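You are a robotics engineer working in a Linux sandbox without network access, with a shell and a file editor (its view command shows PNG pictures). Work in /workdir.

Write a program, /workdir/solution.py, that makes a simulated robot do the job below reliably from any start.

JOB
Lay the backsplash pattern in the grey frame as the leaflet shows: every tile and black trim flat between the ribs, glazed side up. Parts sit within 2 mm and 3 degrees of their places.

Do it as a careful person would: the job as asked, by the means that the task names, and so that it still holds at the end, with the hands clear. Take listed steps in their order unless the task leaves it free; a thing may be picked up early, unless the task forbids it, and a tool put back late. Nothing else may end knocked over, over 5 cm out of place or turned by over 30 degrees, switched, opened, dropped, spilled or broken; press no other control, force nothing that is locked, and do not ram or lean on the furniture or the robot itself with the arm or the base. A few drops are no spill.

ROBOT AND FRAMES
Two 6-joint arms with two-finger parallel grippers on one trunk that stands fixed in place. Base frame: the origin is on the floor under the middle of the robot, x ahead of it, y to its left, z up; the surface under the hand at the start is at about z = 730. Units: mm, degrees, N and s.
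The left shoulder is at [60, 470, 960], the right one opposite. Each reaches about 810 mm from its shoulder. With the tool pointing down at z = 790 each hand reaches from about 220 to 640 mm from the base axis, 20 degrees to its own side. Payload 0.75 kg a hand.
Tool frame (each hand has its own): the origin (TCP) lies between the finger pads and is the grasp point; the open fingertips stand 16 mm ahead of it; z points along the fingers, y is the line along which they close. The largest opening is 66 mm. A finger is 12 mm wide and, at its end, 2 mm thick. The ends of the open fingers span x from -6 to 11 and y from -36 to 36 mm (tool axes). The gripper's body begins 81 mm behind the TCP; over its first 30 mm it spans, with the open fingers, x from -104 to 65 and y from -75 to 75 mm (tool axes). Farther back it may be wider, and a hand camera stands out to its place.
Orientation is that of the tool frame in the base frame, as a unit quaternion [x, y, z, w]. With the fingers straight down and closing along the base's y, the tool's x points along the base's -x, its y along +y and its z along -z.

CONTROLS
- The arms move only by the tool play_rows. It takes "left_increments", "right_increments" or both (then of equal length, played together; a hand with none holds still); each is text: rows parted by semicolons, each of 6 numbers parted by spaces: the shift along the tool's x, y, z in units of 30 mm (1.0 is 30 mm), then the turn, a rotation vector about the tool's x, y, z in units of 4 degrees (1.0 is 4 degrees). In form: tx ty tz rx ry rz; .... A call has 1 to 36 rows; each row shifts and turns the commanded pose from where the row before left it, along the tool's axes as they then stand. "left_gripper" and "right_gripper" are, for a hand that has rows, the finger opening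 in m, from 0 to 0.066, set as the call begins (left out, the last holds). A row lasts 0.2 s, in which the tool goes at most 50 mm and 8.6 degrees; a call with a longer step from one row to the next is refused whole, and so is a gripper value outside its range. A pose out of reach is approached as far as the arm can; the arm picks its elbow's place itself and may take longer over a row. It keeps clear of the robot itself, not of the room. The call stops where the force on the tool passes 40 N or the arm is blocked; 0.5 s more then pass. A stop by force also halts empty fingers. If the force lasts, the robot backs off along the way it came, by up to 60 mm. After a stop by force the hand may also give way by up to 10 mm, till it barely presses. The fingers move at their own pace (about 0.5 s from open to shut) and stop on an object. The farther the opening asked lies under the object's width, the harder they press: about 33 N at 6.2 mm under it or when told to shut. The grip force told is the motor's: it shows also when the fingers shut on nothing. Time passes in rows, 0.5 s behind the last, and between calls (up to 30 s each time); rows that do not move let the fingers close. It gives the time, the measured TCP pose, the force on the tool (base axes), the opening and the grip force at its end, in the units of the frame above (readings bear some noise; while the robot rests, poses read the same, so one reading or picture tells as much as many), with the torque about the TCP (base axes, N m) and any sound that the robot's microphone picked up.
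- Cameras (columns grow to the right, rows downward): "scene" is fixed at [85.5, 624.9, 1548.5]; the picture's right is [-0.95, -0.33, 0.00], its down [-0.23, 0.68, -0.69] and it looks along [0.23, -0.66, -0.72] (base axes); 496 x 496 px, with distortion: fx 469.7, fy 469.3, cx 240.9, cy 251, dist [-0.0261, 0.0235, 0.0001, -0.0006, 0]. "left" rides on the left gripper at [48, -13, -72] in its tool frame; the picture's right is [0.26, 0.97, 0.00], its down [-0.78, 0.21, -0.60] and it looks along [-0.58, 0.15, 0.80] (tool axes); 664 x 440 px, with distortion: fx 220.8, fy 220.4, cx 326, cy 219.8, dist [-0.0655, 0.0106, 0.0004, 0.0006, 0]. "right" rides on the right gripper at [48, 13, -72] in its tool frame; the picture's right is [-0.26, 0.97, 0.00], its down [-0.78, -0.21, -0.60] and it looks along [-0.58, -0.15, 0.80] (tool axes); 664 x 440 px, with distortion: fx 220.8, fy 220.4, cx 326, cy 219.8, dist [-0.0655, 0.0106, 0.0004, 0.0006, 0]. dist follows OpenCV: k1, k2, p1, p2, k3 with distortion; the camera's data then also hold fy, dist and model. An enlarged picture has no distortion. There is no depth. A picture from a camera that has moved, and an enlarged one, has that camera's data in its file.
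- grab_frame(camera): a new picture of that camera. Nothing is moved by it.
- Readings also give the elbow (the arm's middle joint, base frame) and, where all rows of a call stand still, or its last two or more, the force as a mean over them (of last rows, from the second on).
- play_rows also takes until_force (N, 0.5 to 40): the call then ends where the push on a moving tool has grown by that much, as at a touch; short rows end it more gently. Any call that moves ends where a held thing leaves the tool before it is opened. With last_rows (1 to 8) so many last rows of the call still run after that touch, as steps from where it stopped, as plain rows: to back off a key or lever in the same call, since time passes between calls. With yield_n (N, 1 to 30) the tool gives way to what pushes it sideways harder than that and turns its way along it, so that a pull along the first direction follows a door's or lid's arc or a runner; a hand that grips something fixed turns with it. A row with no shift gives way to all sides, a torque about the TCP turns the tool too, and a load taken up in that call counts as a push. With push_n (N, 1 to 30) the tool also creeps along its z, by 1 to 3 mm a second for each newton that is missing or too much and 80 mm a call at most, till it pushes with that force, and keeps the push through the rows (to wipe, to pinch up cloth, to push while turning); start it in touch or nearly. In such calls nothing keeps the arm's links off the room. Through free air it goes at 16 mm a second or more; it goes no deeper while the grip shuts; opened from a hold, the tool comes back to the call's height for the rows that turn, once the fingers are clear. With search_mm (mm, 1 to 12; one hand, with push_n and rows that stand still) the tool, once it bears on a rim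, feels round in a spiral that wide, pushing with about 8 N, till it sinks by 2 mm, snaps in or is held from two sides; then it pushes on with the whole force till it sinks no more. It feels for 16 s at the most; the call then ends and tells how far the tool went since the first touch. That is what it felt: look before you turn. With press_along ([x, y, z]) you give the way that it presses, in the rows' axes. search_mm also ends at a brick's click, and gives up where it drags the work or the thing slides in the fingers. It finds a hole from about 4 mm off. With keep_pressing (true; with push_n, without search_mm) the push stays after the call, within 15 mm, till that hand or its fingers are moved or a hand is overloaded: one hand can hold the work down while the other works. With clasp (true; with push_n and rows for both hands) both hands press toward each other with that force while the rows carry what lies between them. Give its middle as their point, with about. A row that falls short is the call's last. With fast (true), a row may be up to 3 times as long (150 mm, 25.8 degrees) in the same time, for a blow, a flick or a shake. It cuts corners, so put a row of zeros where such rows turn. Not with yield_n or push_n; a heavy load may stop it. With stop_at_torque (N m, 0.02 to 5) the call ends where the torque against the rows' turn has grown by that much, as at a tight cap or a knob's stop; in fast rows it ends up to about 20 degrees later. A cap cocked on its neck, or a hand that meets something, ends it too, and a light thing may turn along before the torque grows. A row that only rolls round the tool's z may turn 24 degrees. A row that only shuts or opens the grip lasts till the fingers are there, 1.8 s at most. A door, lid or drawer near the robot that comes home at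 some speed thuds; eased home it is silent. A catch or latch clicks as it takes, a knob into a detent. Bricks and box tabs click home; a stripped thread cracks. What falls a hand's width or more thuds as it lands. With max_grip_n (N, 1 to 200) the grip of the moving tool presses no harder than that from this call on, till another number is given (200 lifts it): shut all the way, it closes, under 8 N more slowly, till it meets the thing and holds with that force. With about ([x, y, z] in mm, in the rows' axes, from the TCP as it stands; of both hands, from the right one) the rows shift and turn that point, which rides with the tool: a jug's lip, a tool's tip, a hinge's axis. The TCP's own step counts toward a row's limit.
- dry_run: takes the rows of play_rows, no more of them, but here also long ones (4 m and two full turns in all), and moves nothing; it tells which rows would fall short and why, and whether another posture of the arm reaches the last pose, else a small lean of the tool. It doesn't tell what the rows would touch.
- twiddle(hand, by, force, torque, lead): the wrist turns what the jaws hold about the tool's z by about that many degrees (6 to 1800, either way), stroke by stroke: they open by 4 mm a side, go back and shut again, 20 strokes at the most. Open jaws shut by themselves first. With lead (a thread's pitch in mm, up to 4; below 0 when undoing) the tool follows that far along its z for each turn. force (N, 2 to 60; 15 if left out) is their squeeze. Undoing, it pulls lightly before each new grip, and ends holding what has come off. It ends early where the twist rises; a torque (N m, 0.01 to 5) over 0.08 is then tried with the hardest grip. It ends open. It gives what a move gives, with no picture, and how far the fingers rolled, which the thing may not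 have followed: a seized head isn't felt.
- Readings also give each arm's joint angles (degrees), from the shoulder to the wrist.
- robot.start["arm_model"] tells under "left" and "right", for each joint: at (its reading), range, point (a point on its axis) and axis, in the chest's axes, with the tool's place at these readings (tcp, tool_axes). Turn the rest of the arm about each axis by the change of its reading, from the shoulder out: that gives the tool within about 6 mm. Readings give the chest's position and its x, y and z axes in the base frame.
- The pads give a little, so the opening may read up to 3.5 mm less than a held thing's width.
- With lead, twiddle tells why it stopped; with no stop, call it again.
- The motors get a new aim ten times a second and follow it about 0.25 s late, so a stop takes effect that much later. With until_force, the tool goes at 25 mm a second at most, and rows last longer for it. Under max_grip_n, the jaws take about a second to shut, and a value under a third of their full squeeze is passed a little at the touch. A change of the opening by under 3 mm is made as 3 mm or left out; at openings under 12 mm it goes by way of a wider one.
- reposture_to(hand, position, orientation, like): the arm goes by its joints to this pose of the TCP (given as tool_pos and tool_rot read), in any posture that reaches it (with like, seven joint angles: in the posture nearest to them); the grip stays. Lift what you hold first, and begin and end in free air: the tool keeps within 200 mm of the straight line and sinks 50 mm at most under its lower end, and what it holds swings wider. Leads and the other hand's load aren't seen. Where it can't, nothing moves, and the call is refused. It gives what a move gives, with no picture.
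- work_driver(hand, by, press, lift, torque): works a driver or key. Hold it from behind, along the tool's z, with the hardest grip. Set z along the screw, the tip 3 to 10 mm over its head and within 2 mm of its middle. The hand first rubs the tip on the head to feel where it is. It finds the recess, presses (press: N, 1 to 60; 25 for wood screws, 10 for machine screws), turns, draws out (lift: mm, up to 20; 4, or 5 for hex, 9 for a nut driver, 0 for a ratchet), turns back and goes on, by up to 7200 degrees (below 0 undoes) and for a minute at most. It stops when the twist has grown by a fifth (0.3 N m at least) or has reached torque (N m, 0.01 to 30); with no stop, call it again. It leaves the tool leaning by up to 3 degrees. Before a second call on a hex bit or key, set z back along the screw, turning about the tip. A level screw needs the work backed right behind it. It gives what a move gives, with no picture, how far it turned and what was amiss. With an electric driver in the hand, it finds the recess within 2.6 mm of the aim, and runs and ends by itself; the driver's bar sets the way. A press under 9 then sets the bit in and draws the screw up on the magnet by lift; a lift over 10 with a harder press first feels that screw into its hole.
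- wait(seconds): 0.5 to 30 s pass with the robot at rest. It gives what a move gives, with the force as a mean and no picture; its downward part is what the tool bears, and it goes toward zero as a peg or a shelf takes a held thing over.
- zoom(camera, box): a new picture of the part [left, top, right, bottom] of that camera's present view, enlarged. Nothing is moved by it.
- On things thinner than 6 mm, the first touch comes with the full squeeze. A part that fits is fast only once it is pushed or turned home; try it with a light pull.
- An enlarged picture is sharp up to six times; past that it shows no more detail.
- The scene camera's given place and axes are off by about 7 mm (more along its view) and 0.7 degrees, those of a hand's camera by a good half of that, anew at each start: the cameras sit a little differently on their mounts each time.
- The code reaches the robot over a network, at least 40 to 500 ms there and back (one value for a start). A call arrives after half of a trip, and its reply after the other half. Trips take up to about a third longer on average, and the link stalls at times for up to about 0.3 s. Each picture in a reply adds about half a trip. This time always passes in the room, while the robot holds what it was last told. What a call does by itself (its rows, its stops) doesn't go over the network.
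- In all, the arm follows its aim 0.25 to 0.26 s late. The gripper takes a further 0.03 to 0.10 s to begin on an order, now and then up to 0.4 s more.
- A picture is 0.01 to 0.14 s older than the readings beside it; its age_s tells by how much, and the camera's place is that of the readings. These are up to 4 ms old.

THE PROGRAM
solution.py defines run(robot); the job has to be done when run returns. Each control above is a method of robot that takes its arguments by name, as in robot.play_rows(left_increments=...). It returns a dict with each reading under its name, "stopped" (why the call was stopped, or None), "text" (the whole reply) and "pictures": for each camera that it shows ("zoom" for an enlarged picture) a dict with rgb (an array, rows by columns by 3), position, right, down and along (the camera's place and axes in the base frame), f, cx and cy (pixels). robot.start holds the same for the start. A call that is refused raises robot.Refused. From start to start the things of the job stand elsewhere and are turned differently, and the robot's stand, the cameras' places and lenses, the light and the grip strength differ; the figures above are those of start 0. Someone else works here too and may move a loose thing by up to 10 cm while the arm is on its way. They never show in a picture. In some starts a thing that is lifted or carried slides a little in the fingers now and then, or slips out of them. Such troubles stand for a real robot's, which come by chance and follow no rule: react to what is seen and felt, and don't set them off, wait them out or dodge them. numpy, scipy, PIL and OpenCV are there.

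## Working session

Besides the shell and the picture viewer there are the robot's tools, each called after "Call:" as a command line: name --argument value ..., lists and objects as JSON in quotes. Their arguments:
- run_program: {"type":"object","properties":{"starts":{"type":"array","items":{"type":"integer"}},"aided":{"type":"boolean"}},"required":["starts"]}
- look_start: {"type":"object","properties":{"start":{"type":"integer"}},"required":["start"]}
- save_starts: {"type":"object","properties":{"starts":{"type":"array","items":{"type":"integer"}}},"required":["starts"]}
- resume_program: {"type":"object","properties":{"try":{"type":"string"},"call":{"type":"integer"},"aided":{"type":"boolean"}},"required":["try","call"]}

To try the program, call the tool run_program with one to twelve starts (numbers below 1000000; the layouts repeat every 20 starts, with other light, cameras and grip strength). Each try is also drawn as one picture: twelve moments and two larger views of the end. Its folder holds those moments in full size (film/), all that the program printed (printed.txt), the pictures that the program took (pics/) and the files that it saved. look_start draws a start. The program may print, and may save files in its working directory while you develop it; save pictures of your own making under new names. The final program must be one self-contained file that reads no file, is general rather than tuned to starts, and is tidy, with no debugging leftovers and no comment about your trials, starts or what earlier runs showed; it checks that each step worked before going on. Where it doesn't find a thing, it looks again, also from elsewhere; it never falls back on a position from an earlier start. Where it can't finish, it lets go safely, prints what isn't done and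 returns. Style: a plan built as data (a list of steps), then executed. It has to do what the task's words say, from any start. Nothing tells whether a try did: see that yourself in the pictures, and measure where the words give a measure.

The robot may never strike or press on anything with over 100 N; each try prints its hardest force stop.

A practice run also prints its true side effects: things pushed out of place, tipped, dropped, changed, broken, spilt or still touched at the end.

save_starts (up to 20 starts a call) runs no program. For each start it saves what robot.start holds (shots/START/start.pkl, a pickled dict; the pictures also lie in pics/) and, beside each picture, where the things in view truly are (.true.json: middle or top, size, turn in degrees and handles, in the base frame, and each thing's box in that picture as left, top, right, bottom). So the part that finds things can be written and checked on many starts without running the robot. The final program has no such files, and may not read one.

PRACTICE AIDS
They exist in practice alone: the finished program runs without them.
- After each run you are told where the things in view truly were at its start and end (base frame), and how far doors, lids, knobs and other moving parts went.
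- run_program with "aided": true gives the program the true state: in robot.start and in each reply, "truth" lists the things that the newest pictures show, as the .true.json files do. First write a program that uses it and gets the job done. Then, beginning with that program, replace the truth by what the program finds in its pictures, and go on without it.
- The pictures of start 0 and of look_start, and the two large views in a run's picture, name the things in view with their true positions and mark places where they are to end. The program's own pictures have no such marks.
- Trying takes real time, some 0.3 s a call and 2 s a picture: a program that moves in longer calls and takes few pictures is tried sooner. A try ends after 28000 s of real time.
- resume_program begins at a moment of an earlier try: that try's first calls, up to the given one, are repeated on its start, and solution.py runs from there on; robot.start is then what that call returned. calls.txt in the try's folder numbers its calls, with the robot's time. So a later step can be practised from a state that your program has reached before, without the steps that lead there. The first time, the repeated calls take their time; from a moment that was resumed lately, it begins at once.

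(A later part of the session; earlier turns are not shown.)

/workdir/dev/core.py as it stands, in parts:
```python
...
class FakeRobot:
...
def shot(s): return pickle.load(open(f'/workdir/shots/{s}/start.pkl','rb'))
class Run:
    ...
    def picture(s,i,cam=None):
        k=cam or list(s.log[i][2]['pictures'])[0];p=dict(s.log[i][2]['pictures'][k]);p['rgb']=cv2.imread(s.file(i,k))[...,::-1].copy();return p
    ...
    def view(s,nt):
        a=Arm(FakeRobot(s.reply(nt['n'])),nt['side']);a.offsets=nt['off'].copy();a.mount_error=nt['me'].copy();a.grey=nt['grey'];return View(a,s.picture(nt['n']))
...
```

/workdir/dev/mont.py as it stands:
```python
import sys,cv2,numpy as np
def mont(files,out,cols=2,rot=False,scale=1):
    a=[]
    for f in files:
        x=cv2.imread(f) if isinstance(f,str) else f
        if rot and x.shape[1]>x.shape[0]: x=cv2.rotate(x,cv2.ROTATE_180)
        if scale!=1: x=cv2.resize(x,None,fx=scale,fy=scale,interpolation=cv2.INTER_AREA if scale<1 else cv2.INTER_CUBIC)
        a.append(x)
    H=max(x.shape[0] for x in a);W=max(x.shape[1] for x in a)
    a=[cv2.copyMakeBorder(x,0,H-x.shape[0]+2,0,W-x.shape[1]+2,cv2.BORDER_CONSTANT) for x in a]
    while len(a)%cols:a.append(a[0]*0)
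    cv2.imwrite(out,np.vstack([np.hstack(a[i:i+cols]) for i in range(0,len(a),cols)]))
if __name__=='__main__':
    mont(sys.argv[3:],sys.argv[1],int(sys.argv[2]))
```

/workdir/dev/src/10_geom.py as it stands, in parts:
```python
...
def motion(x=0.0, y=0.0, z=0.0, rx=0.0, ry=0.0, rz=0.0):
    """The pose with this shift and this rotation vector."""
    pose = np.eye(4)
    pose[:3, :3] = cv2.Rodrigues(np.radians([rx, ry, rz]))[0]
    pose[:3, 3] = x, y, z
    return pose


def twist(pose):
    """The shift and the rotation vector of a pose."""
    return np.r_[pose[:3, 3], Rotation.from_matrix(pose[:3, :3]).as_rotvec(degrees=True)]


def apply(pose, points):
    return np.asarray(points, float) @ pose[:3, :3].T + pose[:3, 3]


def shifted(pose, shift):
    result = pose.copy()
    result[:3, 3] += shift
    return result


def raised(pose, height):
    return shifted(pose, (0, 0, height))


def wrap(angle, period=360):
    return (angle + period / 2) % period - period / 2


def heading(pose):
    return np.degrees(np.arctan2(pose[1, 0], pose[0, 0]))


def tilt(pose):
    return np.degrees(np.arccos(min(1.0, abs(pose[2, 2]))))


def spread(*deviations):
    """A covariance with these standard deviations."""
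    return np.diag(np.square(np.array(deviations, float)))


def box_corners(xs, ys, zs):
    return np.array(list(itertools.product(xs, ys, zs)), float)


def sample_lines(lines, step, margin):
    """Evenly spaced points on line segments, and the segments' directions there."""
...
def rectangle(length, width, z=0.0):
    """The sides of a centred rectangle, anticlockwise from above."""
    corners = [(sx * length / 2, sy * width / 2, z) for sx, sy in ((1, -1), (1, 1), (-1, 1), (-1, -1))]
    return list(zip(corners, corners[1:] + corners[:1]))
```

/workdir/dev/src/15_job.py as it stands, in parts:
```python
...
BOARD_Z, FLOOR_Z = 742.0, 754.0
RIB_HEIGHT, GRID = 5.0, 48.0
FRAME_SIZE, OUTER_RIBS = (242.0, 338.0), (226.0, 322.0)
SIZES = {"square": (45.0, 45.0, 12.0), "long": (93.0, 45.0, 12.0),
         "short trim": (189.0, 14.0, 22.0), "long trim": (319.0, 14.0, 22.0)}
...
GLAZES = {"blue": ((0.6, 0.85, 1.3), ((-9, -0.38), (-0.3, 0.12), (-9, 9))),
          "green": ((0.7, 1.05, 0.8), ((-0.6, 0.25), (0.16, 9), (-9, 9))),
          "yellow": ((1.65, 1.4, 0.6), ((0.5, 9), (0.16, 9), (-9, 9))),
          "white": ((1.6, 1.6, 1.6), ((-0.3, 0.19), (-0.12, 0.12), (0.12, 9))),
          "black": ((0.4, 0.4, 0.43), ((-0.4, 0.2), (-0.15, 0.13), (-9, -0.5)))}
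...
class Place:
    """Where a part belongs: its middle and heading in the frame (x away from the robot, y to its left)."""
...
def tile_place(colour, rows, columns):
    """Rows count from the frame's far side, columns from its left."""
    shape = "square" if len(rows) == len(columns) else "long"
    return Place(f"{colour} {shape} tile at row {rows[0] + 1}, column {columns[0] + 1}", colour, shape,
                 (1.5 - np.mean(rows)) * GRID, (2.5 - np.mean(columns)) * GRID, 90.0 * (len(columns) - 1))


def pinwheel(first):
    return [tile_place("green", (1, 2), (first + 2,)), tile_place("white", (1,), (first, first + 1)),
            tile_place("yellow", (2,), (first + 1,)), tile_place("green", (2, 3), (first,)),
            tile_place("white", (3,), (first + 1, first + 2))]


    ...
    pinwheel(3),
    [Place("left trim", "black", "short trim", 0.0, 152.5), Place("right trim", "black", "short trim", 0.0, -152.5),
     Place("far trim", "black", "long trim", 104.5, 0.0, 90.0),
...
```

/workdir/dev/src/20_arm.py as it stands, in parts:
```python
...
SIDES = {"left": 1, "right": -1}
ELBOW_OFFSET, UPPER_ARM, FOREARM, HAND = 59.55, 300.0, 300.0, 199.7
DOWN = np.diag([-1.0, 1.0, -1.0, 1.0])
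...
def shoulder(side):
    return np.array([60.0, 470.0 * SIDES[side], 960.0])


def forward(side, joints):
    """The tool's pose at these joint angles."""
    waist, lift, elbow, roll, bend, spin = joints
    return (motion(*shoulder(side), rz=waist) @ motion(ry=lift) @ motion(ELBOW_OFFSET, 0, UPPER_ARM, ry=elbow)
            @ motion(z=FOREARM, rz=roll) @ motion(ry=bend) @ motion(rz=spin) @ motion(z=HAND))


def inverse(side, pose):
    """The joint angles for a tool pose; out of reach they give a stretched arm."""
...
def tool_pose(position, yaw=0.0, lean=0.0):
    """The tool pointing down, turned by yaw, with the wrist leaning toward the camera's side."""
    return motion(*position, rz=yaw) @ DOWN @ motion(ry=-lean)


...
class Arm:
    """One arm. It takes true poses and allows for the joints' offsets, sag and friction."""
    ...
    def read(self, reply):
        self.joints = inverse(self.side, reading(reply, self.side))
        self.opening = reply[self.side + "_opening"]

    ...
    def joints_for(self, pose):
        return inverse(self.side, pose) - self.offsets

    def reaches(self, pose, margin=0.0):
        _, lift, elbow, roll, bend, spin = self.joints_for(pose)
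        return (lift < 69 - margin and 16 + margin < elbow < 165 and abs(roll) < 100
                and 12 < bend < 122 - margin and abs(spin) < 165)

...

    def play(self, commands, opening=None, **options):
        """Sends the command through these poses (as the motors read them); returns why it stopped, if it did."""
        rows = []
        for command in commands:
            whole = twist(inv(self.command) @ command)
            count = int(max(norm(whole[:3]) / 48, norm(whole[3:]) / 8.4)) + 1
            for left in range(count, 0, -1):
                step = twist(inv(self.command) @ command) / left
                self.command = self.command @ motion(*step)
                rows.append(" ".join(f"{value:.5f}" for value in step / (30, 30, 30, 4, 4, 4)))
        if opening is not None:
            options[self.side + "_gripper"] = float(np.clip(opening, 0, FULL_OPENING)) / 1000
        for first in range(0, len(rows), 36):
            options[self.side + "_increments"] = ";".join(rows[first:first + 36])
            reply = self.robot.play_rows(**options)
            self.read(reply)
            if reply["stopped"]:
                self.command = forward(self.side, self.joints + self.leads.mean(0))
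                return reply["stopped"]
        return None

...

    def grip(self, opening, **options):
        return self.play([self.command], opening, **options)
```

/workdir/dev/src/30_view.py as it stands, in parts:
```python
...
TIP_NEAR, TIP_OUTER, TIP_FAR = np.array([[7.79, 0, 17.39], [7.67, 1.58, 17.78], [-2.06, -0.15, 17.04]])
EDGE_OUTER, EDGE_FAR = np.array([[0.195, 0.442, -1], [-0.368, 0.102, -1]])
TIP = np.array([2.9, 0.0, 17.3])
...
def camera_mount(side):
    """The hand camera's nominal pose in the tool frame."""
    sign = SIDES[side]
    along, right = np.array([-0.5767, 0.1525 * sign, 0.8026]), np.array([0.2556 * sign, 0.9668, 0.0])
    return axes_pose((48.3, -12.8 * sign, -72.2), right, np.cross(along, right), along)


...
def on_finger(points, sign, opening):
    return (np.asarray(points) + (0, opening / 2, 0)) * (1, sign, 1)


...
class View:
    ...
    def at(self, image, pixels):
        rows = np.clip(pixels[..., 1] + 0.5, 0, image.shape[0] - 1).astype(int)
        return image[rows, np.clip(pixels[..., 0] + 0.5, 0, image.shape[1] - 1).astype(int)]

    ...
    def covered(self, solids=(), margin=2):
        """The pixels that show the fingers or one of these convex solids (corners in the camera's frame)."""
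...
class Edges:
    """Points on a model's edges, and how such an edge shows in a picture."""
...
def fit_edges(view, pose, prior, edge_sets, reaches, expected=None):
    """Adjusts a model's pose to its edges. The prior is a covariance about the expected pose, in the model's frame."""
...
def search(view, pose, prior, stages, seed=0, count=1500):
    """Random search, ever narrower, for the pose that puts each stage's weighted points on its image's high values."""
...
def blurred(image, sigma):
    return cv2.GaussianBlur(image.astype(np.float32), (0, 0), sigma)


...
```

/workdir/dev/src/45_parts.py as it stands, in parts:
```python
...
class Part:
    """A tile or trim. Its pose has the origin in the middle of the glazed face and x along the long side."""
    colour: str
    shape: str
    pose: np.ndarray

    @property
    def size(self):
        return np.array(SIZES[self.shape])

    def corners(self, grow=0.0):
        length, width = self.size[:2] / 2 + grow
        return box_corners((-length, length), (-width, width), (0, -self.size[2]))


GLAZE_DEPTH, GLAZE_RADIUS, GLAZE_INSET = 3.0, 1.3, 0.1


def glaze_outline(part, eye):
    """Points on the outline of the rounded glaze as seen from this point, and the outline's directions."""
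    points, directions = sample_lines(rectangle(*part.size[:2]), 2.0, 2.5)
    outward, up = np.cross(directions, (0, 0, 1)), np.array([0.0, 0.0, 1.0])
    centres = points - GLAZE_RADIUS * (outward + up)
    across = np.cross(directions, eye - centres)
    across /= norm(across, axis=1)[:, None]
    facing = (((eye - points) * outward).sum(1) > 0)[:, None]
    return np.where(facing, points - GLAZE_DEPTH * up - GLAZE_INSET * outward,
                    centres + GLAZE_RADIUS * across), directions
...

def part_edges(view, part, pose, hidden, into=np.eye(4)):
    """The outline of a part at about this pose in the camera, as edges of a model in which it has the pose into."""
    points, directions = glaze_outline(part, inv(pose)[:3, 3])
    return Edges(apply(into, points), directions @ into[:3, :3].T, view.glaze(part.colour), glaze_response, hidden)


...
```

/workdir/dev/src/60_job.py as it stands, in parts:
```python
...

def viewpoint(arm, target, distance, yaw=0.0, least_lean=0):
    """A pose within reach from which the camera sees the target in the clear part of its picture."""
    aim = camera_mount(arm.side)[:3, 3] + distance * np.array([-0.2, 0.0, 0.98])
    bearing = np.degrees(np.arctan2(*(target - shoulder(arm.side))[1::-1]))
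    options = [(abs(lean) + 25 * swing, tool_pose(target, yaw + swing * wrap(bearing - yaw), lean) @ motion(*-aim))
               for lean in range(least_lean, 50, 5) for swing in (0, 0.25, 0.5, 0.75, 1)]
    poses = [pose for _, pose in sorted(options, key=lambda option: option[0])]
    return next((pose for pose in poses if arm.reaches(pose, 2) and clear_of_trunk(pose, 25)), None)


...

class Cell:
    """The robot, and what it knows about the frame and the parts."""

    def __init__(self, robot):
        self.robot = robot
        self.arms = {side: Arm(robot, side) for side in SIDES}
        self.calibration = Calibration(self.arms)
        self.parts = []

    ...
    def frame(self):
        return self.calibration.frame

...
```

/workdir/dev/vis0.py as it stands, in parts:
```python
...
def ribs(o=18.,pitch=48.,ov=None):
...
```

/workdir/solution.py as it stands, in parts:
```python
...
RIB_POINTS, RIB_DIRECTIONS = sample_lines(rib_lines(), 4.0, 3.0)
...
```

```bash
cd /workdir/dev; python3 - <<'E'
s=open('src/15_job.py').read()
a=s.index('def pinwheel');b=s.index('    [Place("left trim"')
s=s[:a]+'''# The leaflet's steps. Within a step the order leaves every tile one free side for a finger.
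LEAFLET = [
    [tile_place(colour, (0,), (column,))
     for column, colour in enumerate(("blue", "white", "blue", "blue", "white", "blue"))],
    [tile_place("green", (1, 2), (2,)), tile_place("white", (1,), (0, 1)), tile_place("yellow", (2,), (1,)),
     tile_place("green", (2, 3), (0,)), tile_place("white", (3,), (1, 2))],
    [tile_place("white", (1,), (3, 4)), tile_place("green", (2, 3), (3,)), tile_place("yellow", (2,), (4,)),
     tile_place("green", (1, 2), (5,)), tile_place("white", (3,), (4, 5))],
'''+s[b:]
open('src/15_job.py','w').write(s)

s=open('src/20_arm.py').read()
a=s.index('    def reaches');b=s.index('    def play')
s=s[:a]+'''    def wrist_room(self, pose):
        """How many degrees the wrist is bent beyond the straight line where it would flip over."""
        roll, bend = self.joints_for(pose)[3:5]
        return bend * (np.cos(np.radians(roll)) + 0.7 * abs(np.sin(np.radians(roll)))) - 12

    def reaches(self, pose, margin=0.0):
        _, lift, elbow, _, bend, spin = self.joints_for(pose)
        return (lift < 69.5 - margin and 18 + 3 * margin < elbow < 165 and bend < 122 - margin and abs(spin) < 165
                and self.wrist_room(pose) > 0)

    def line(self, start, goal, step):
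        """Poses on a straight line. The hand turns the way that keeps its wrist off the stop, and does not flip it."""
        def chart(pose):
            axis = np.cross(pose[:3, 2], (0, 0, 1))
            lean = axis / max(norm(axis), 1e-9) * tilt(pose)
            yaw, bearing = heading(motion(0, 0, 0, *-lean) @ pose @ DOWN), inverse(self.side, pose)[0]
            return np.r_[pose[:3, 3], bearing + wrap(yaw - bearing), apply(motion(rz=-yaw), lean)[:2]]

        first, last = chart(start), chart(goal)
        count = int(max(norm((last - first)[:3]) / step, norm((last - first)[3:]) / 6.5)) + 1
        poses = [motion(*point[:3], rz=point[3]) @ motion(rx=point[4], ry=point[5]) @ DOWN
                 for point in np.linspace(first, last, count + 1)[1:]]
        for pose in poses[:-1]:
            upright = -min(0.0, self.wrist_room(pose))
            sideways = motion(rz=inverse(self.side, pose)[0])[:3, 1]
            pose[:3, :3] = motion(0, 0, 0, *sideways * upright)[:3, :3] @ pose[:3, :3]
            pose[2, 3] += 0.7 * upright
        return poses

'''+s[b:]
s=s.replace('''    def grip(self''','''    def reposture(self, goal):
        """Goes to a pose by the joints, after which the command is known exactly."""
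        joints = self.joints_for(goal)
        self.command = forward(self.side, joints)
        self.read(self.robot.reposture_to(
            hand=self.side, position=self.command[:3, 3].tolist(),
            orientation=Rotation.from_matrix(self.command[:3, :3]).as_quat().tolist(),
            like=np.insert(joints * ((-1, 1, 1, -1, 1, -1) if self.side == "left" else 1), 2, 0).tolist()))

    def grip(self''')
open('src/20_arm.py','w').write(s)

s=open('src/45_parts.py').read()
s=s.replace('''    pose: np.ndarray

''','''    pose: np.ndarray
    place: Place = None

''',1)
s=s.replace('''    def corners(self''','''    @property
    def is_trim(self):
        return "trim" in self.shape

    @property
    def turns(self):
        """The turns after which it looks the same."""
        return (0, 90, 180, 270) if self.shape == "square" else (0, 180)

    def contains(self, points, grow=0.0):
        inside = apply(inv(self.pose), points) + (0, 0, self.size[2] / 2)
        return np.all(np.abs(inside) < self.size / 2 + grow, axis=-1)

    def blocks(self, eye, points):
        """Which of the points it hides from the eye."""
        start, ends = (apply(inv(self.pose), p) + (0, 0, self.size[2] / 2) for p in (eye, points))
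        half = self.size / 2 + 0.4
        crossings = (np.array([-half, half])[:, None] - start) / (ends - start + 1e-9)
        return crossings.min(0).max(1) < np.minimum(crossings.max(0).min(1), 1.0)

    def corners(self''')
s=s.replace("3.0, 1.3, 0.1","2.7, 1.5, 0.1")
a=s.index('def part_edges')
s=s[:a]+'''def part_edges(view, part, pose, hidden, others=(), into=np.eye(4)):
    """The outline of a part at about this pose in the camera, as edges of a model in which it has the pose into."""
    points, directions = glaze_outline(part, inv(pose)[:3, 3])
    camera = inv(view.from_base)
    in_base, shown = apply(camera @ pose, points), np.ones(len(points), bool)
    for other in others:
        if other is not part:
            shown &= ~other.blocks(camera[:3, 3], in_base)
    return Edges(apply(into, points[shown]), directions[shown] @ into[:3, :3].T, view.glaze(part.colour),
                 glaze_response, hidden)


def fit_part(view, part, pose, prior, others=()):
    """The part's pose in the camera, from a guess with this covariance."""
    hidden, eye = view.covered(), inv(pose)[:3, 3]
    points, directions = (values[::2] for values in glaze_outline(part, eye))
    outward = np.cross(directions, eye - points) * 2.5 / view.focal
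    glaze = (view.glaze(part.colour)[..., 3] - 0.5) * ~hidden
    rim = np.vstack([points - outward, points + outward]), np.repeat([1.0, -0.8], len(points))
    stages = [(width, [(blurred(glaze, blur), *rim)]) for width, blur in ((1, 5), (0.5, 3), (0.25, 2), (0.1, 1.5))]
    fits = []
    for start, first_reaches in ((pose, (5, 4)), (search(view, pose, prior, stages, count=400), (10, 6))):
        for reaches in (first_reaches, (4, 3, 2)):
            fit = fit_edges(view, start, prior, [part_edges(view, part, start, hidden, others)], reaches, pose)
            start = fit.pose
        fits.append(fit)
    return max(fits, key=lambda fit: fit.agreeing)


def find_parts(view, frame, laid):
    """The loose parts that lie wholly in this picture."""
    camera, parts = inv(view.from_base), []
    hidden = view.covered()
    fringe = cv2.dilate(hidden.astype(np.uint8), np.ones((5, 5), np.uint8)) > 0
    for colour in GLAZES:
        known = view.covered([apply(view.from_base @ part.pose, part.corners()) for part in laid if part.colour == colour])
        mask = ((view.glaze(colour)[..., 3] > 0.5) & ~known).astype(np.uint8)
        mask = cv2.morphologyEx(mask, cv2.MORPH_OPEN, np.ones((3, 3), np.uint8))
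        for contour in cv2.findContours(mask, cv2.RETR_LIST, cv2.CHAIN_APPROX_NONE)[0]:
            pixels = contour[:, 0].astype(float)
            rays = np.c_[(pixels - view.centre) / view.focal, np.ones(len(pixels))] @ camera[:3, :3].T
            if len(pixels) < 40 or view.at(fringe, pixels).any() or rays[:, 2].max() > -0.4:
                continue
            for shape, size in SIZES.items():
                if ("trim" in shape) != (colour == "black"):
                    continue
                for base in (BOARD_Z, frame[2, 3] + RIB_HEIGHT + 2):
                    spots = camera[:2, 3] + rays[:, :2] * (base + size[2] - camera[2, 3]) / rays[:, 2:]
                    middle, sides, yaw = cv2.minAreaRect(spots.astype(np.float32))
                    on_frame = np.all(np.abs(apply(inv(frame), (*middle, base))[:2]) < np.divide(FRAME_SIZE, 2))
                    if not on_frame:
                        break
                if sides[0] < sides[1]:
                    sides, yaw = sides[::-1], yaw + 90
                if np.all(np.abs(np.subtract(sides, size[:2])) < 6 + 0.14 * np.array(size[:2])):
                    part = Part(colour, shape, motion(*middle, base + size[2], rz=yaw))
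                    prior = spread(5, 5, 4, 4, 4, 3) if on_frame else spread(4, 4, 0.5, 0.3, 0.3, 3)
                    fit = fit_part(view, part, view.from_base @ part.pose, prior)
                    part.pose = camera @ fit.pose
                    if fit.support > 0.5:
                        parts.append(part)
    return parts

'''
open('src/45_parts.py','w').write(s)
E
cat > src/50_plan.py <<'E'

# ---------------------------------------------------------------- choosing grips

HAND_BULK = np.vstack([box_corners((-100, 65), (-75, 75), (-81, -111)), box_corners((-45, 45), (-95, 95), (-115,)),
                       box_corners((-50, 50), (-50, 50), (-HAND,))])
HAND_UNDERSIDE = box_corners((-104, 0, 65), (-75, -35, 0, 35, 75), (-81,))
FINGER_OUTSIDE = np.array([corner + height * edge for height in (0, 6, 14)
                           for corner, edge in ((TIP_OUTER, EDGE_OUTER), (TIP_FAR + (0, 1.7, 0), (-0.37, 0.44, -1)))
                           for edge in [np.array(edge)]])
TRUNK_FRONT = 135.0
PICK_HOVER, LAY_HOVER = 32.0, 16.0
LEANS = (0, 8, 16, 22, 27, 31, 35, 38)


def clear_of_trunk(pose, margin=0.0):
    return apply(pose, HAND_BULK)[:, 0].min() > TRUNK_FRONT + margin


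def viewpoint(arm, target, distance, yaw=0.0):
    """A pose within reach from which the camera sees the target in the clear part of its picture."""
    aim = camera_mount(arm.side)[:3, 3] + distance * np.array([-0.2, 0.0, 0.98])
    bearing = np.degrees(np.arctan2(*(target - shoulder(arm.side))[1::-1]))
    options = [(abs(lean) + 25 * swing, tool_pose(target, yaw + swing * wrap(bearing - yaw), lean) @ motion(*-aim))
               for lean in range(-20, 55, 5) for swing in (0, 0.25, 0.5, 0.75, 1)]
    poses = [pose for _, pose in sorted(options, key=lambda option: option[0])]
    return next((pose for pose in poses if arm.reaches(pose, 4) and clear_of_trunk(pose, 25)), None)


@dataclass(frozen=True)
class Grip:
    """A pinch across a part's width: the tool's lean along the part, and how far off the middle it is."""
    lean: float
    offset: float

    @property
    def cost(self):
        return self.lean + 0.25 * abs(self.offset)

    def tool_in_part(self, part):
        pose = tool_pose((0, 0, 0), lean=self.lean)
        lowest = apply(pose, [TIP_NEAR, TIP_FAR])[:, 2].min()
        return shifted(pose, (self.offset - apply(pose, TIP)[0], 0, -lowest - (7.5 if part.is_trim else 5.0)))


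def grips(part):
    offsets = {"short trim": (0, -45), "long trim": (0, -55, -110)}.get(part.shape, (0,))
    return sorted((Grip(lean, offset) for lean in LEANS for offset in offsets), key=lambda grip: grip.cost)


@dataclass
class Entry:
    """How a part enters its place: tipped, one corner first, and then drawn into that corner of the ribs."""
    cell: np.ndarray
    toward: np.ndarray
    roll: float
    pitch: float
    slack: np.ndarray

    def corner(self, part):
        return part.size * (*self.toward / 2, -1)

    def landing(self, part):
        """The part's pose in the frame as its low corner touches down."""
        corner = self.corner(part)
        return (self.cell @ motion(*corner - (*self.toward * self.slack, 0), -self.toward[1] * self.roll,
                                   self.toward[0] * self.pitch) @ motion(*-corner))


class Planner:
    """Chooses arms and grips that are within reach and clear of everything, for the parts as they lie."""

    def __init__(self, arms, frame, parts):
        self.arms, self.frame, self.parts = arms, frame, parts

    def fits(self, arm, pose, hover, part, opening=None):
        if not (arm.reaches(pose, 1) and arm.reaches(raised(pose, hover), 0.5) and clear_of_trunk(pose)):
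            return False
        body = apply(pose, HAND_UNDERSIDE)
        fingers = apply(pose, np.vstack([on_finger(FINGER_OUTSIDE, sign, width) for sign in (1, -1)
                                         for width in (part.size[1], opening)])) if opening else body
        return body[:, 2].min() > self.frame[2, 3] + RIB_HEIGHT + 8 and not any(
            other.contains(body, 8).any() or other.contains(fingers, 1.5).any()
            for other in self.parts if other is not part)

    def pick_turn(self, arm, part, pose, grip):
        """The best turn for taking the part at this pose with this grip, or None."""
        tools = {turn: pose @ motion(rz=turn) @ grip.tool_in_part(part) for turn in part.turns}
        turns = sorted(tools, key=lambda turn: abs(arm.joints_for(tools[turn])[5]))
        return next((turn for turn in turns if self.fits(arm, tools[turn], PICK_HOVER, part, part.size[1] + 14)), None)

    def entries(self, part, place):
        """The ways into a place, with their costs."""
        length, width, height = part.size
        laid = [other for other in self.parts if other.place and other is not part]
        for turn, end, side in itertools.product(part.turns, (1, -1), (1, -1)):
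            cell = place.pose @ motion(rz=turn)

            def taken(xs, ys):
                spots = apply(self.frame @ cell, box_corners(xs, ys, (6 - height,)))
                return any(other.contains(spots).any() for other in laid)

            low_side, high_side = (taken((-length / 4, length / 4), (sign * (width / 2 + 8),)) for sign in (side, -side))
            high_end = taken((-end * (length / 2 + 8),), (0,))
            slack = np.array([1.5 if high_end else 3.5, 4.0 if part.is_trim else 3.0])
            if part.is_trim:
                if cell[:2, 1] @ cell[:2, 3] * side < 0:
                    for roll in (10, 14, 18, 22):
                        yield (2 * (roll - 10) + 10 * high_end + 6 * (end < 0),
                               Entry(cell, np.array([end, side]), roll, np.degrees(4.5 / length), slack))
            else:
                for roll in (10, 13, 17, 21)[high_side:]:
                    yield (1.5 * (roll - 10) + 15 * high_end + 60 * low_side,
                           Entry(cell, np.array([end, side]), roll, np.degrees(3.8 / length), slack))

    def ways_in(self, arm, part, place):
        """For each grip with which this arm can lay the part: the cost, the grip and the best entry."""
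        entries, ways = sorted(self.entries(part, place), key=lambda option: option[0]), []
        for grip in grips(part):
            options = []
            for cost, entry in entries:
                tool = self.frame @ entry.landing(part) @ grip.tool_in_part(part)
                if (not options or cost < options[0][0]) and self.fits(arm, tool, LAY_HOVER + 20, part):
                    joints = arm.joints_for(tool)
                    strain = abs(joints[5]) / 15 + max(0.0, 40 - joints[2]) / 2 + max(0.0, joints[1] - 66) * 2
                    options = sorted(options + [(cost + strain, entry)], key=lambda option: option[0])
            if options:
                ways.append((options[0][0] + grip.cost, grip, options[0][1]))
        return sorted(ways, key=lambda way: way[0])

    def rests(self, part, place):
        """Poses in which the part lies firm and level on the ribs or on laid tiles, clear of its own place."""
        tops = [apply(other.pose, sample_lines(rectangle(*other.size[:2] - 6), 6.0, 0.0)[0])
                for other in self.parts if other is not part]
        support = np.vstack([apply(self.frame, RIB_POINTS), *tops])
        loose = [other for other in self.parts if other is not part and (other.is_trim or not other.place)]
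        for x, y, yaw in itertools.product(range(-84, 61, 12), range(-120, 121, 12), range(0, 180, 15)):
            if part.is_trim and yaw % 90 or part.shape == "square" and yaw >= 90:
                continue
            yield self.frame @ motion(x, y, 0, rz=yaw), support, loose

    def rest_pose(self, part, spot, support, loose):
        below = apply(inv(spot), support)
        margins = (np.abs(below[:, :2]) - part.size[:2] / 2).max(1)
        if not (margins < -2).any():
            return None
        height = below[margins < 12, 2].max()
        firm = below[(margins < -2) & (below[:, 2] > height - 2), :2].astype(np.float32)
        if len(firm) < 3 or cv2.pointPolygonTest(cv2.convexHull(firm), (0.0, 0.0), True) < min(8, part.size[1] / 4):
            return None
        pose = raised(spot, height + part.size[2])
        outline = apply(pose, sample_lines(rectangle(*part.size[:2] + 24, -part.size[2]), 8.0, 0.0)[0])
        return None if any(other.contains(outline, 3).any() for other in loose) else pose

    def route(self, candidates, place):
        """The steps that bring one of these parts to its place: directly, or handed on over the frame."""
        ways = {arm: self.ways_in(arm, candidates[0], place) for arm in self.arms.values()}
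        direct = [(cost + norm((part.pose - self.frame)[:2, 3]) / 100, [Step("lay", arm, part, grip, turn, place, entry)])
                  for arm in ways for cost, grip, entry in ways[arm] for part in candidates
                  for turn in [self.pick_turn(arm, part, part.pose, grip)] if turn is not None]
        options = [min(direct, key=lambda option: option[0])] if direct else []
        for taker, giver in itertools.product(ways, ways):
            if ways[taker] and (not options or ways[taker][0][0] + HANDOVER_COST < options[0][0]):
                options += self.handover(giver, taker, candidates, ways[taker][:3], place)
        return min(options, key=lambda option: option[0])[1] if options else None

    def handover(self, giver, taker, candidates, ways, place):
        picks = [(grip, part, turn) for grip in grips(candidates[0]) for part in candidates
                 for turn in [self.pick_turn(giver, part, part.pose, grip)] if turn is not None]
        if not picks:
            return []

        def remoteness(option):
            return max(norm(option[0][:2, 3] - shoulder(arm.side)[:2]) for arm in (giver, taker))

        best, tried = [], 0
        for spot, support, loose in sorted(self.rests(picks[0][1], place), key=remoteness):
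            rest = self.rest_pose(picks[0][1], spot, support, loose)
            if rest is None:
                continue
            tried += 1
            cost = next((cost for cost, grip, _ in ways if self.pick_turn(taker, picks[0][1], rest, grip) is not None), None)
            for grip, part, turn in picks if cost is not None else ():
                if best and cost + grip.cost + HANDOVER_COST >= best[0][0]:
                    break
                rest_turn = self.pick_turn(giver, part, rest, grip)
                if rest_turn is not None:
                    best = [(cost + grip.cost + HANDOVER_COST,
                             [Step("hand on", giver, part, grip, turn, place, rest @ motion(rz=rest_turn))])]
            if tried > (60 if best else 300):
                break
        return best


HANDOVER_COST = 40.0


@dataclass
class Step:
    action: str
    arm: Arm
    part: Part
    grip: Grip
    turn: float
    place: Place
    target: object

E
python3 - <<'E'
s=open('/workdir/dev/src/60_job.py').read()
a=s.index('def viewpoint');b=s.index('class Cell')
open('/workdir/dev/src/60_job.py','w').write(s[:a]+s[b:])
E
cat > t10.py <<'E'
from core import *
def world(fx,fy,fyaw=0):
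    F=motion(fx,fy,754,rz=fyaw);P=[]
    def add(c,s,x,y,yaw=0): P.append(Part(c,s,motion(fx+x,fy+y,742+SIZES[s][2],rz=yaw)))
    for c,x,y in(('white',-168,239),('white',-50,239),('green',68,239),('green',-168,322),('white',-50,322),('green',68,322),('green',-50,405),('white',68,405)): add(c,'long',x,y)
    for c,x,y in(('blue',-170,-325),('blue',-90,-325),('yellow',-10,-325),('blue',70,-325),('blue',-170,-405),('yellow',-90,-405),('white',-10,-405),('white',70,-405)): add(c,'square',x,y)
    for y in(-207,-253): add('black','short trim',-5,y)
    for x in(-156,-201): add('black','long trim',x,0,90)
    return F,P
if __name__=='__main__':
  arms={h:Arm(FakeRobot(shot(0)),h) for h in SIDES}
  for fx,fy in eval(sys.argv[1]):
    F,P=world(fx,fy);print('==',fx,fy)
    for place in itertools.chain(*LEAFLET):
        t=time.time();out='';c=[p for p in P if not p.place and (p.colour,p.shape)==(place.colour,place.shape)]
        for k in range(3):
            r=Planner(arms,F,P).route(c,place)
            if not r: out+=' NONE';c[0].pose=F@place.pose;c[0].place=place;break
            s=r[0];out+=f' | {s.action} {s.arm.side} lean {s.grip.lean} off {s.grip.offset}'
            if s.action=='lay':
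                e=s.target;out+=f' roll {e.roll} yaw {heading(e.cell):.0f} to {e.toward} q {s.arm.joints_for(F@e.landing(s.part)@s.grip.tool_in_part(s.part)).round()}';s.part.pose=F@place.pose;s.part.place=place;break
            s.part.pose=s.target;out+=f' at {twist(inv(F)@s.target)[[0,1,2,5]].round()}';c=[s.part]
        print(f'{place.name:40s} {time.time()-t:4.1f}s',out)
E
python3 t10.py "[(455,40),(555,90),(555,40),(405,-60),(505,-10)]"
```

```text
== 455 40
blue square tile at row 1, column 1       1.4s  | hand on right lean 0 off 0 at [-84. -48.  17.  90.] | lay left lean 0 off 0 roll 10 yaw 0 to [1 1] q [-29.  54.  57. -12.  68. -25.]
white square tile at row 1, column 2      1.1s  | hand on right lean 0 off 0 at [-84. -48.  17.  90.] | lay left lean 0 off 0 roll 10 yaw -90 to [-1 -1] q [-39.  53.  60.   3.  57.  50.]
blue square tile at row 1, column 3       1.1s  | hand on right lean 0 off 0 at [-84. -48.  17.  90.] | lay left lean 0 off 0 roll 10 yaw -90 to [-1 -1] q [-42.  61.  42.   3.  66.  46.]
blue square tile at row 1, column 4       0.2s  | lay right lean 16 off 0 roll 13 yaw 0 to [-1 -1] q [48. 66. 36. -9. 55. 53.]
white square tile at row 1, column 5      0.2s  | lay right lean 0 off 0 roll 17 yaw 0 to [-1 -1] q [39. 64. 38. 11. 64. 36.]
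blue square tile at row 1, column 6       0.2s  | lay right lean 0 off 0 roll 10 yaw 90 to [1 1] q [ 43.  66.  34. -11.  77. -44.]
green long tile at row 2, column 3        0.2s  | lay left lean 0 off 0 roll 10 yaw 0 to [1 1] q [-42.  52.  62. -10.  62. -38.]
white long tile at row 2, column 1        0.1s  | lay left lean 0 off 0 roll 13 yaw -90 to [ 1 -1] q [-43.  43.  78.  14.  51.  39.]
yellow square tile at row 3, column 2     0.2s  | lay right lean 22 off 0 roll 13 yaw 90 to [-1  1] q [ 56.  65.  39.   6.  47. -39.]
green long tile at row 3, column 1        0.1s  | lay left lean 0 off 0 roll 13 yaw 0 to [1 1] q [-36.  34.  98. -17.  44. -25.]
white long tile at row 4, column 2        0.1s  | lay left lean 0 off 0 roll 13 yaw -90 to [-1 -1] q [-54.  38.  90.  13.  44.  27.]
white long tile at row 2, column 4        0.1s  | lay left lean 8 off 0 roll 13 yaw -90 to [-1 -1] q [-50.  60.  45.   4.  58.  39.]
green long tile at row 3, column 4        0.1s  | lay left lean 16 off 0 roll 13 yaw 0 to [ 1 -1] q [-59.  61.  44.  19.  80. -62.]
yellow square tile at row 3, column 5     0.2s  | lay right lean 0 off 0 roll 13 yaw 90 to [1 1] q [ 55.  55.  56. -15.  66. -30.]
green long tile at row 2, column 6        0.5s  | hand on left lean 0 off 0 at [-72. -36.  24.   0.] | lay right lean 0 off 0 roll 13 yaw 0 to [ 1 -1] q [40. 48. 69. 14. 57. 33.]
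white long tile at row 4, column 5        0.1s  | lay left lean 0 off 0 roll 13 yaw -90 to [-1 -1] q [-62.  64.  36.  11.  71.  25.]
left trim                                 0.6s  | hand on right lean 0 off 0 at [-48. -36.  34.  90.] | lay left lean 0 off 0 roll 10 yaw 0 to [ 1 -1] q [-38.  43.  77.   8.  67. -42.]
right trim                                0.2s  | lay right lean 0 off 0 roll 10 yaw 0 to [1 1] q [45. 54. 55. -6. 79. 46.]
far trim                                  0.4s  | lay left lean 16 off 0 roll 10 yaw -90 to [ 1 -1] q [-39.  66.  32.  -6.  64.  55.]
near trim                                 0.3s  | lay left lean 0 off 0 roll 10 yaw -90 to [1 1] q [-53.  50.  64.  -8.  73.  40.]
== 555 90
blue square tile at row 1, column 1       1.3s  | hand on right lean 22 off 0 at [-84. -48.  17.  90.] | lay left lean 0 off 0 roll 10 yaw -90 to [-1 -1] q [-25.  62.  41.  -0.  66.  65.]
white square tile at row 1, column 2      1.1s  | hand on right lean 22 off 0 at [-84. -48.  17.  90.] | lay left lean 0 off 0 roll 17 yaw -90 to [-1 -1] q [-30.  62.  42.   5.  59.  58.]
blue square tile at row 1, column 3       1.2s  | hand on right lean 22 off 0 at [-84. -48.  17.  90.] | lay left lean 8 off 0 roll 17 yaw -90 to [-1 -1] q [-32.  66.  34.  -2.  58.  60.]
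blue square tile at row 1, column 4       1.1s  | hand on right lean 16 off 0 at [-36. -96.  17.  30.] | lay left lean 22 off 0 roll 21 yaw -90 to [-1 -1] q [-32.  64.  42. -18.  43.  71.]
white square tile at row 1, column 5      1.1s  | hand on right lean 16 off 0 at [-36. -96.  17.  30.] | lay left lean 31 off 0 roll 21 yaw 0 to [-1  1] q [-41.  67.  39.  16.  35. -57.]
blue square tile at row 1, column 6       0.2s  | lay right lean 27 off 0 roll 21 yaw 0 to [-1 -1] q [39. 67. 39. -8. 38. 49.]
green long tile at row 2, column 3        0.2s  | lay left lean 0 off 0 roll 13 yaw 0 to [1 1] q [-31.  64.  37. -13.  74. -28.]
white long tile at row 2, column 1        0.1s  | lay left lean 0 off 0 roll 13 yaw -90 to [ 1 -1] q [-32.  53.  59.  10.  59.  53.]
yellow square tile at row 3, column 2     1.1s  | hand on right lean 22 off 0 at [-84. -48.  17.  90.] | lay left lean 0 off 0 roll 13 yaw 0 to [1 1] q [-28.  53.  59. -15.  67. -22.]
green long tile at row 3, column 1        0.1s  | lay left lean 0 off 0 roll 13 yaw 0 to [1 1] q [-25.  43.  79. -16.  55. -16.]
white long tile at row 4, column 2        0.2s  | lay left lean 0 off 0 roll 13 yaw -90 to [-1 -1] q [-41.  42.  80.   9.  46.  43.]
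white long tile at row 2, column 4        0.1s  | lay left lean 8 off 0 roll 21 yaw -90 to [-1 -1] q [-42.  65.  36.   7.  56.  47.]
green long tile at row 3, column 4        0.1s  | lay left lean 22 off 0 roll 13 yaw 0 to [ 1 -1] q [-50.  63.  42.  24.  74. -54.]
yellow square tile at row 3, column 5     0.2s  | lay right lean 27 off 0 roll 13 yaw 90 to [1 1] q [ 44.  65.  38.  10.  53. -54.]
green long tile at row 2, column 6        1.0s  | hand on left lean 16 off 0 at [ -84. -120.   17.  -75.] | lay right lean 16 off 0 roll 13 yaw 0 to [ 1 -1] q [42. 65. 35.  0. 61. 43.]
white long tile at row 4, column 5        0.1s  | lay left lean 8 off 0 roll 13 yaw -90 to [-1 -1] q [-50.  61.  44.   4.  59.  40.]
left trim                                 0.9s  | hand on right lean 16 off -45 at [-48. -60.  34.  90.] | lay left lean 0 off -45 roll 10 yaw 0 to [ 1 -1] q [-30.  47.  70.   8.  69. -34.]
right trim                                0.2s  | lay right lean 16 off -45 roll 10 yaw 0 to [1 1] q [ 48.  65.  34. -18.  79.  50.]
far trim                                  0.3s  | lay left lean 0 off -110 roll 18 yaw -90 to [ 1 -1] q [-27.  67.  31.  10.  67.  60.]
near trim                                 0.3s  | lay left lean 0 off 0 roll 10 yaw -90 to [1 1] q [-42.  58.  49.  -6.  82.  49.]
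== 555 40
blue square tile at row 1, column 1       1.4s  | hand on right lean 8 off 0 at [-84. -48.  17.  90.] | lay left lean 16 off 0 roll 10 yaw 0 to [-1  1] q [-29.  57.  53.   2.  47. -32.]
white square tile at row 1, column 2      1.1s  | hand on right lean 8 off 0 at [-84. -48.  17.  90.] | lay left lean 16 off 0 roll 13 yaw -90 to [-1 -1] q [-29.  67.  34. -14.  59.  68.]
blue square tile at row 1, column 3       1.1s  | hand on right lean 8 off 0 at [-84. -48.  17.  90.] | lay left lean 16 off 0 roll 21 yaw -90 to [-1 -1] q [-34.  67.  34.  -8.  50.  62.]
blue square tile at row 1, column 4       1.0s  | hand on right lean 8 off 0 at [-84. -48.  17.  90.] | lay left lean 31 off 0 roll 21 yaw 0 to [-1  1] q [-41.  68.  38.  16.  35. -57.]
white square tile at row 1, column 5      0.2s  | lay right lean 31 off 0 roll 17 yaw 0 to [-1 -1] q [ 41.  67.  39. -19.  38.  57.]
blue square tile at row 1, column 6       0.2s  | lay right lean 22 off 0 roll 13 yaw 0 to [-1 -1] q [36. 65. 40. -8. 46. 43.]
green long tile at row 2, column 3        0.2s  | lay left lean 8 off 0 roll 13 yaw 0 to [1 1] q [-37.  66.  34.  -7.  68. -36.]
white long tile at row 2, column 1        0.2s  | lay left lean 0 off 0 roll 13 yaw -90 to [ 1 -1] q [-36.  61.  43.  10.  67.  51.]
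yellow square tile at row 3, column 2     1.1s  | hand on right lean 22 off 0 at [-84.   0.  17.  90.] | lay left lean 0 off 0 roll 13 yaw 0 to [1 1] q [-32.  60.  45. -14.  72. -28.]
green long tile at row 3, column 1        0.1s  | lay left lean 0 off 0 roll 13 yaw 0 to [1 1] q [-30.  47.  71. -15.  58. -23.]
white long tile at row 4, column 2        0.2s  | lay left lean 0 off 0 roll 13 yaw -90 to [-1 -1] q [-45.  49.  68.   9.  53.  40.]
white long tile at row 2, column 4        0.1s  | lay left lean 27 off 0 roll 21 yaw -90 to [-1 -1] q [-40.  65.  41. -15.  41.  64.]
green long tile at row 3, column 4        0.6s  | lay left lean 8 off 0 roll 13 yaw 0 to [1 1] q [-44.  63.  39.  -6.  65. -43.]
yellow square tile at row 3, column 5     0.2s  | lay right lean 8 off 0 roll 17 yaw 90 to [1 1] q [ 46.  64.  38. -11.  65. -41.]
green long tile at row 2, column 6        0.5s  | hand on left lean 16 off 0 at [-72. -36.  24.   0.] | lay right lean 16 off 0 roll 13 yaw 0 to [ 1 -1] q [38. 55. 56.  2. 50. 39.]
white long tile at row 4, column 5        0.1s  | lay left lean 16 off 0 roll 17 yaw -90 to [-1 -1] q [-52.  64.  39.   2.  52.  39.]
left trim                                 0.8s  | hand on right lean 16 off -45 at [-48. -12.  34.  90.] | lay left lean 0 off -45 roll 10 yaw 0 to [ 1 -1] q [-35.  52.  59.   8.  75. -37.]
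right trim                                0.2s  | lay right lean 16 off 0 roll 10 yaw 0 to [1 1] q [ 42.  64.  37. -18.  75.  44.]
far trim                                  0.3s  | lay left lean 8 off -110 roll 22 yaw -90 to [ 1 -1] q [-30.  66.  35.   5.  57.  60.]
near trim                                 0.3s  | lay left lean 8 off 0 roll 10 yaw -90 to [1 1] q [-43.  62.  40. -12.  81.  48.]
== 405 -60
blue square tile at row 1, column 1       0.4s  | lay right lean 16 off 0 roll 13 yaw 90 to [-1  1] q [ 51.  65.  38.   4.  53. -43.]
white square tile at row 1, column 2      0.2s  | lay right lean 0 off 0 roll 13 yaw 0 to [-1 -1] q [47. 65. 35.  6. 67. 45.]
blue square tile at row 1, column 3       0.3s  | lay right lean 0 off 0 roll 10 yaw 90 to [1 1] q [ 50.  65.  36. -11.  77. -38.]
blue square tile at row 1, column 4       0.2s  | lay right lean 0 off 0 roll 10 yaw 90 to [1 1] q [ 47.  54.  58. -12.  65. -39.]
white square tile at row 1, column 5      0.2s  | lay right lean 0 off 0 roll 10 yaw 90 to [1 1] q [ 43.  46.  72. -12.  58. -41.]
blue square tile at row 1, column 6       0.3s  | lay right lean 0 off 0 roll 10 yaw 90 to [1 1] q [ 39.  41.  83. -13.  52. -43.]
green long tile at row 2, column 3        0.2s  | lay left lean 0 off 0 roll 10 yaw 0 to [1 1] q [-53.  63.  39.  -8.  72. -51.]
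white long tile at row 2, column 1        0.2s  | lay left lean 0 off 0 roll 13 yaw -90 to [ 1 -1] q [-54.  52.  62.  14.  61.  30.]
yellow square tile at row 3, column 2     0.2s  | lay right lean 0 off 0 roll 13 yaw 90 to [-1  1] q [ 60.  51.  64. -11.  55. -25.]
green long tile at row 3, column 1        0.2s  | lay left lean 0 off 0 roll 13 yaw 0 to [1 1] q [-50.  38.  88. -14.  46. -41.]
white long tile at row 4, column 2        0.2s  | lay left lean 0 off 0 roll 13 yaw -90 to [-1 -1] q [-65.  48.  69.  13.  56.  18.]
white long tile at row 2, column 4        0.1s  | lay left lean 22 off 0 roll 13 yaw -90 to [-1 -1] q [-57.  66.  37.  -4.  50.  38.]
green long tile at row 3, column 4        0.7s  | hand on left lean 0 off 0 at [-72.  60.  24.   0.] | lay right lean 0 off 0 roll 13 yaw 0 to [ 1 -1] q [48. 36. 94. 15. 44. 37.]
yellow square tile at row 3, column 5     0.2s  | lay right lean 0 off 0 roll 13 yaw 90 to [1 1] q [ 53.  35.  96. -18.  47. -25.]
green long tile at row 2, column 6        0.6s  | hand on left lean 0 off 0 at [-72.  60.  24.   0.] | lay right lean 0 off 0 roll 13 yaw 0 to [ 1 -1] q [ 34.  32. 101.  18.  43.  22.]
white long tile at row 4, column 5        0.1s  | lay left lean 22 off 0 roll 13 yaw -90 to [-1 -1] q [-67.  65.  39.   2.  49.  24.]
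left trim                                 0.2s  | lay right lean 0 off -45 roll 14 yaw 0 to [ 1 -1] q [59. 66. 33.  9. 70. 57.]
right trim                                0.2s  | lay right lean 0 off 0 roll 10 yaw 0 to [1 1] q [40. 35. 93. -8. 60. 44.]
far trim                                  0.4s  | lay right lean 0 off 0 roll 10 yaw 90 to [1 1] q [ 45.  61.  42.  -8.  71. -43.]
near trim                                 0.3s  NONE
== 505 -10
blue square tile at row 1, column 1       1.2s  | hand on right lean 0 off 0 at [-84.   0.  17.  90.] | lay left lean 0 off 0 roll 10 yaw -90 to [-1 -1] q [-36.  65.  35.   2.  69.  54.]
white square tile at row 1, column 2      1.0s  | hand on right lean 0 off 0 at [-84.   0.  17.  90.] | lay left lean 16 off 0 roll 10 yaw -90 to [-1 -1] q [-35.  64.  39. -14.  57.  62.]
blue square tile at row 1, column 3       0.3s  | lay right lean 22 off 0 roll 21 yaw 0 to [-1 -1] q [44. 67. 37. -7. 43. 52.]
blue square tile at row 1, column 4       0.3s  | lay right lean 16 off 0 roll 13 yaw 0 to [-1 -1] q [41. 66. 36. -5. 54. 45.]
white square tile at row 1, column 5      0.3s  | lay right lean 8 off 0 roll 13 yaw 0 to [-1 -1] q [36. 62. 42.  3. 58. 35.]
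blue square tile at row 1, column 6       0.3s  | lay right lean 0 off 0 roll 13 yaw 0 to [-1 -1] q [30. 61. 43. 10. 65. 27.]
green long tile at row 2, column 3        0.2s  | lay left lean 8 off 0 roll 13 yaw 0 to [1 1] q [-44.  63.  39.  -6.  65. -43.]
white long tile at row 2, column 1        0.2s  | lay left lean 0 off 0 roll 13 yaw -90 to [ 1 -1] q [-43.  59.  47.  12.  66.  43.]
yellow square tile at row 3, column 2     0.3s  | lay right lean 16 off 0 roll 13 yaw 90 to [-1  1] q [ 51.  67.  34.   4.  55. -43.]
green long tile at row 3, column 1        0.2s  | lay left lean 0 off 0 roll 13 yaw 0 to [1 1] q [-38.  45.  76. -14.  54. -30.]
white long tile at row 4, column 2        0.2s  | lay left lean 0 off 0 roll 13 yaw -90 to [-1 -1] q [-53.  50.  66.  11.  55.  32.]
white long tile at row 2, column 4        0.1s  | lay left lean 31 off 0 roll 17 yaw -90 to [-1 -1] q [-45.  65.  41. -19.  40.  61.]
green long tile at row 3, column 4        0.7s  | hand on left lean 0 off 0 at [-72.  24.  24.   0.] | lay right lean 8 off 0 roll 13 yaw 0 to [ 1 -1] q [46. 50. 65.  6. 52. 44.]
yellow square tile at row 3, column 5     0.2s  | lay right lean 0 off 0 roll 13 yaw 0 to [ 1 -1] q [38. 54. 58. 15. 65. 32.]
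green long tile at row 2, column 6        0.6s  | hand on left lean 0 off 0 at [-72.  12.  24. 180.] | lay right lean 0 off 0 roll 13 yaw 0 to [ 1 -1] q [33. 50. 65. 14. 60. 26.]
white long tile at row 4, column 5        0.1s  | lay left lean 22 off 0 roll 13 yaw -90 to [-1 -1] q [-56.  66.  36.  -4.  51.  38.]
left trim                                 0.7s  | hand on right lean 0 off 0 at [-48. -12.  34. -90.] | lay left lean 0 off -45 roll 10 yaw 0 to [ 1 -1] q [-42.  50.  63.   7.  74. -44.]
right trim                                0.2s  | lay right lean 0 off 0 roll 10 yaw 0 to [1 1] q [37. 56. 53. -7. 79. 39.]
far trim                                  0.3s  | lay right lean 16 off -110 roll 10 yaw 90 to [1 1] q [ 30.  64.  36.   9.  64. -65.]
near trim                                 0.2s  | lay right lean 0 off 0 roll 10 yaw 90 to [ 1 -1] q [ 51.  67.  30.   7.  90. -40.]
```

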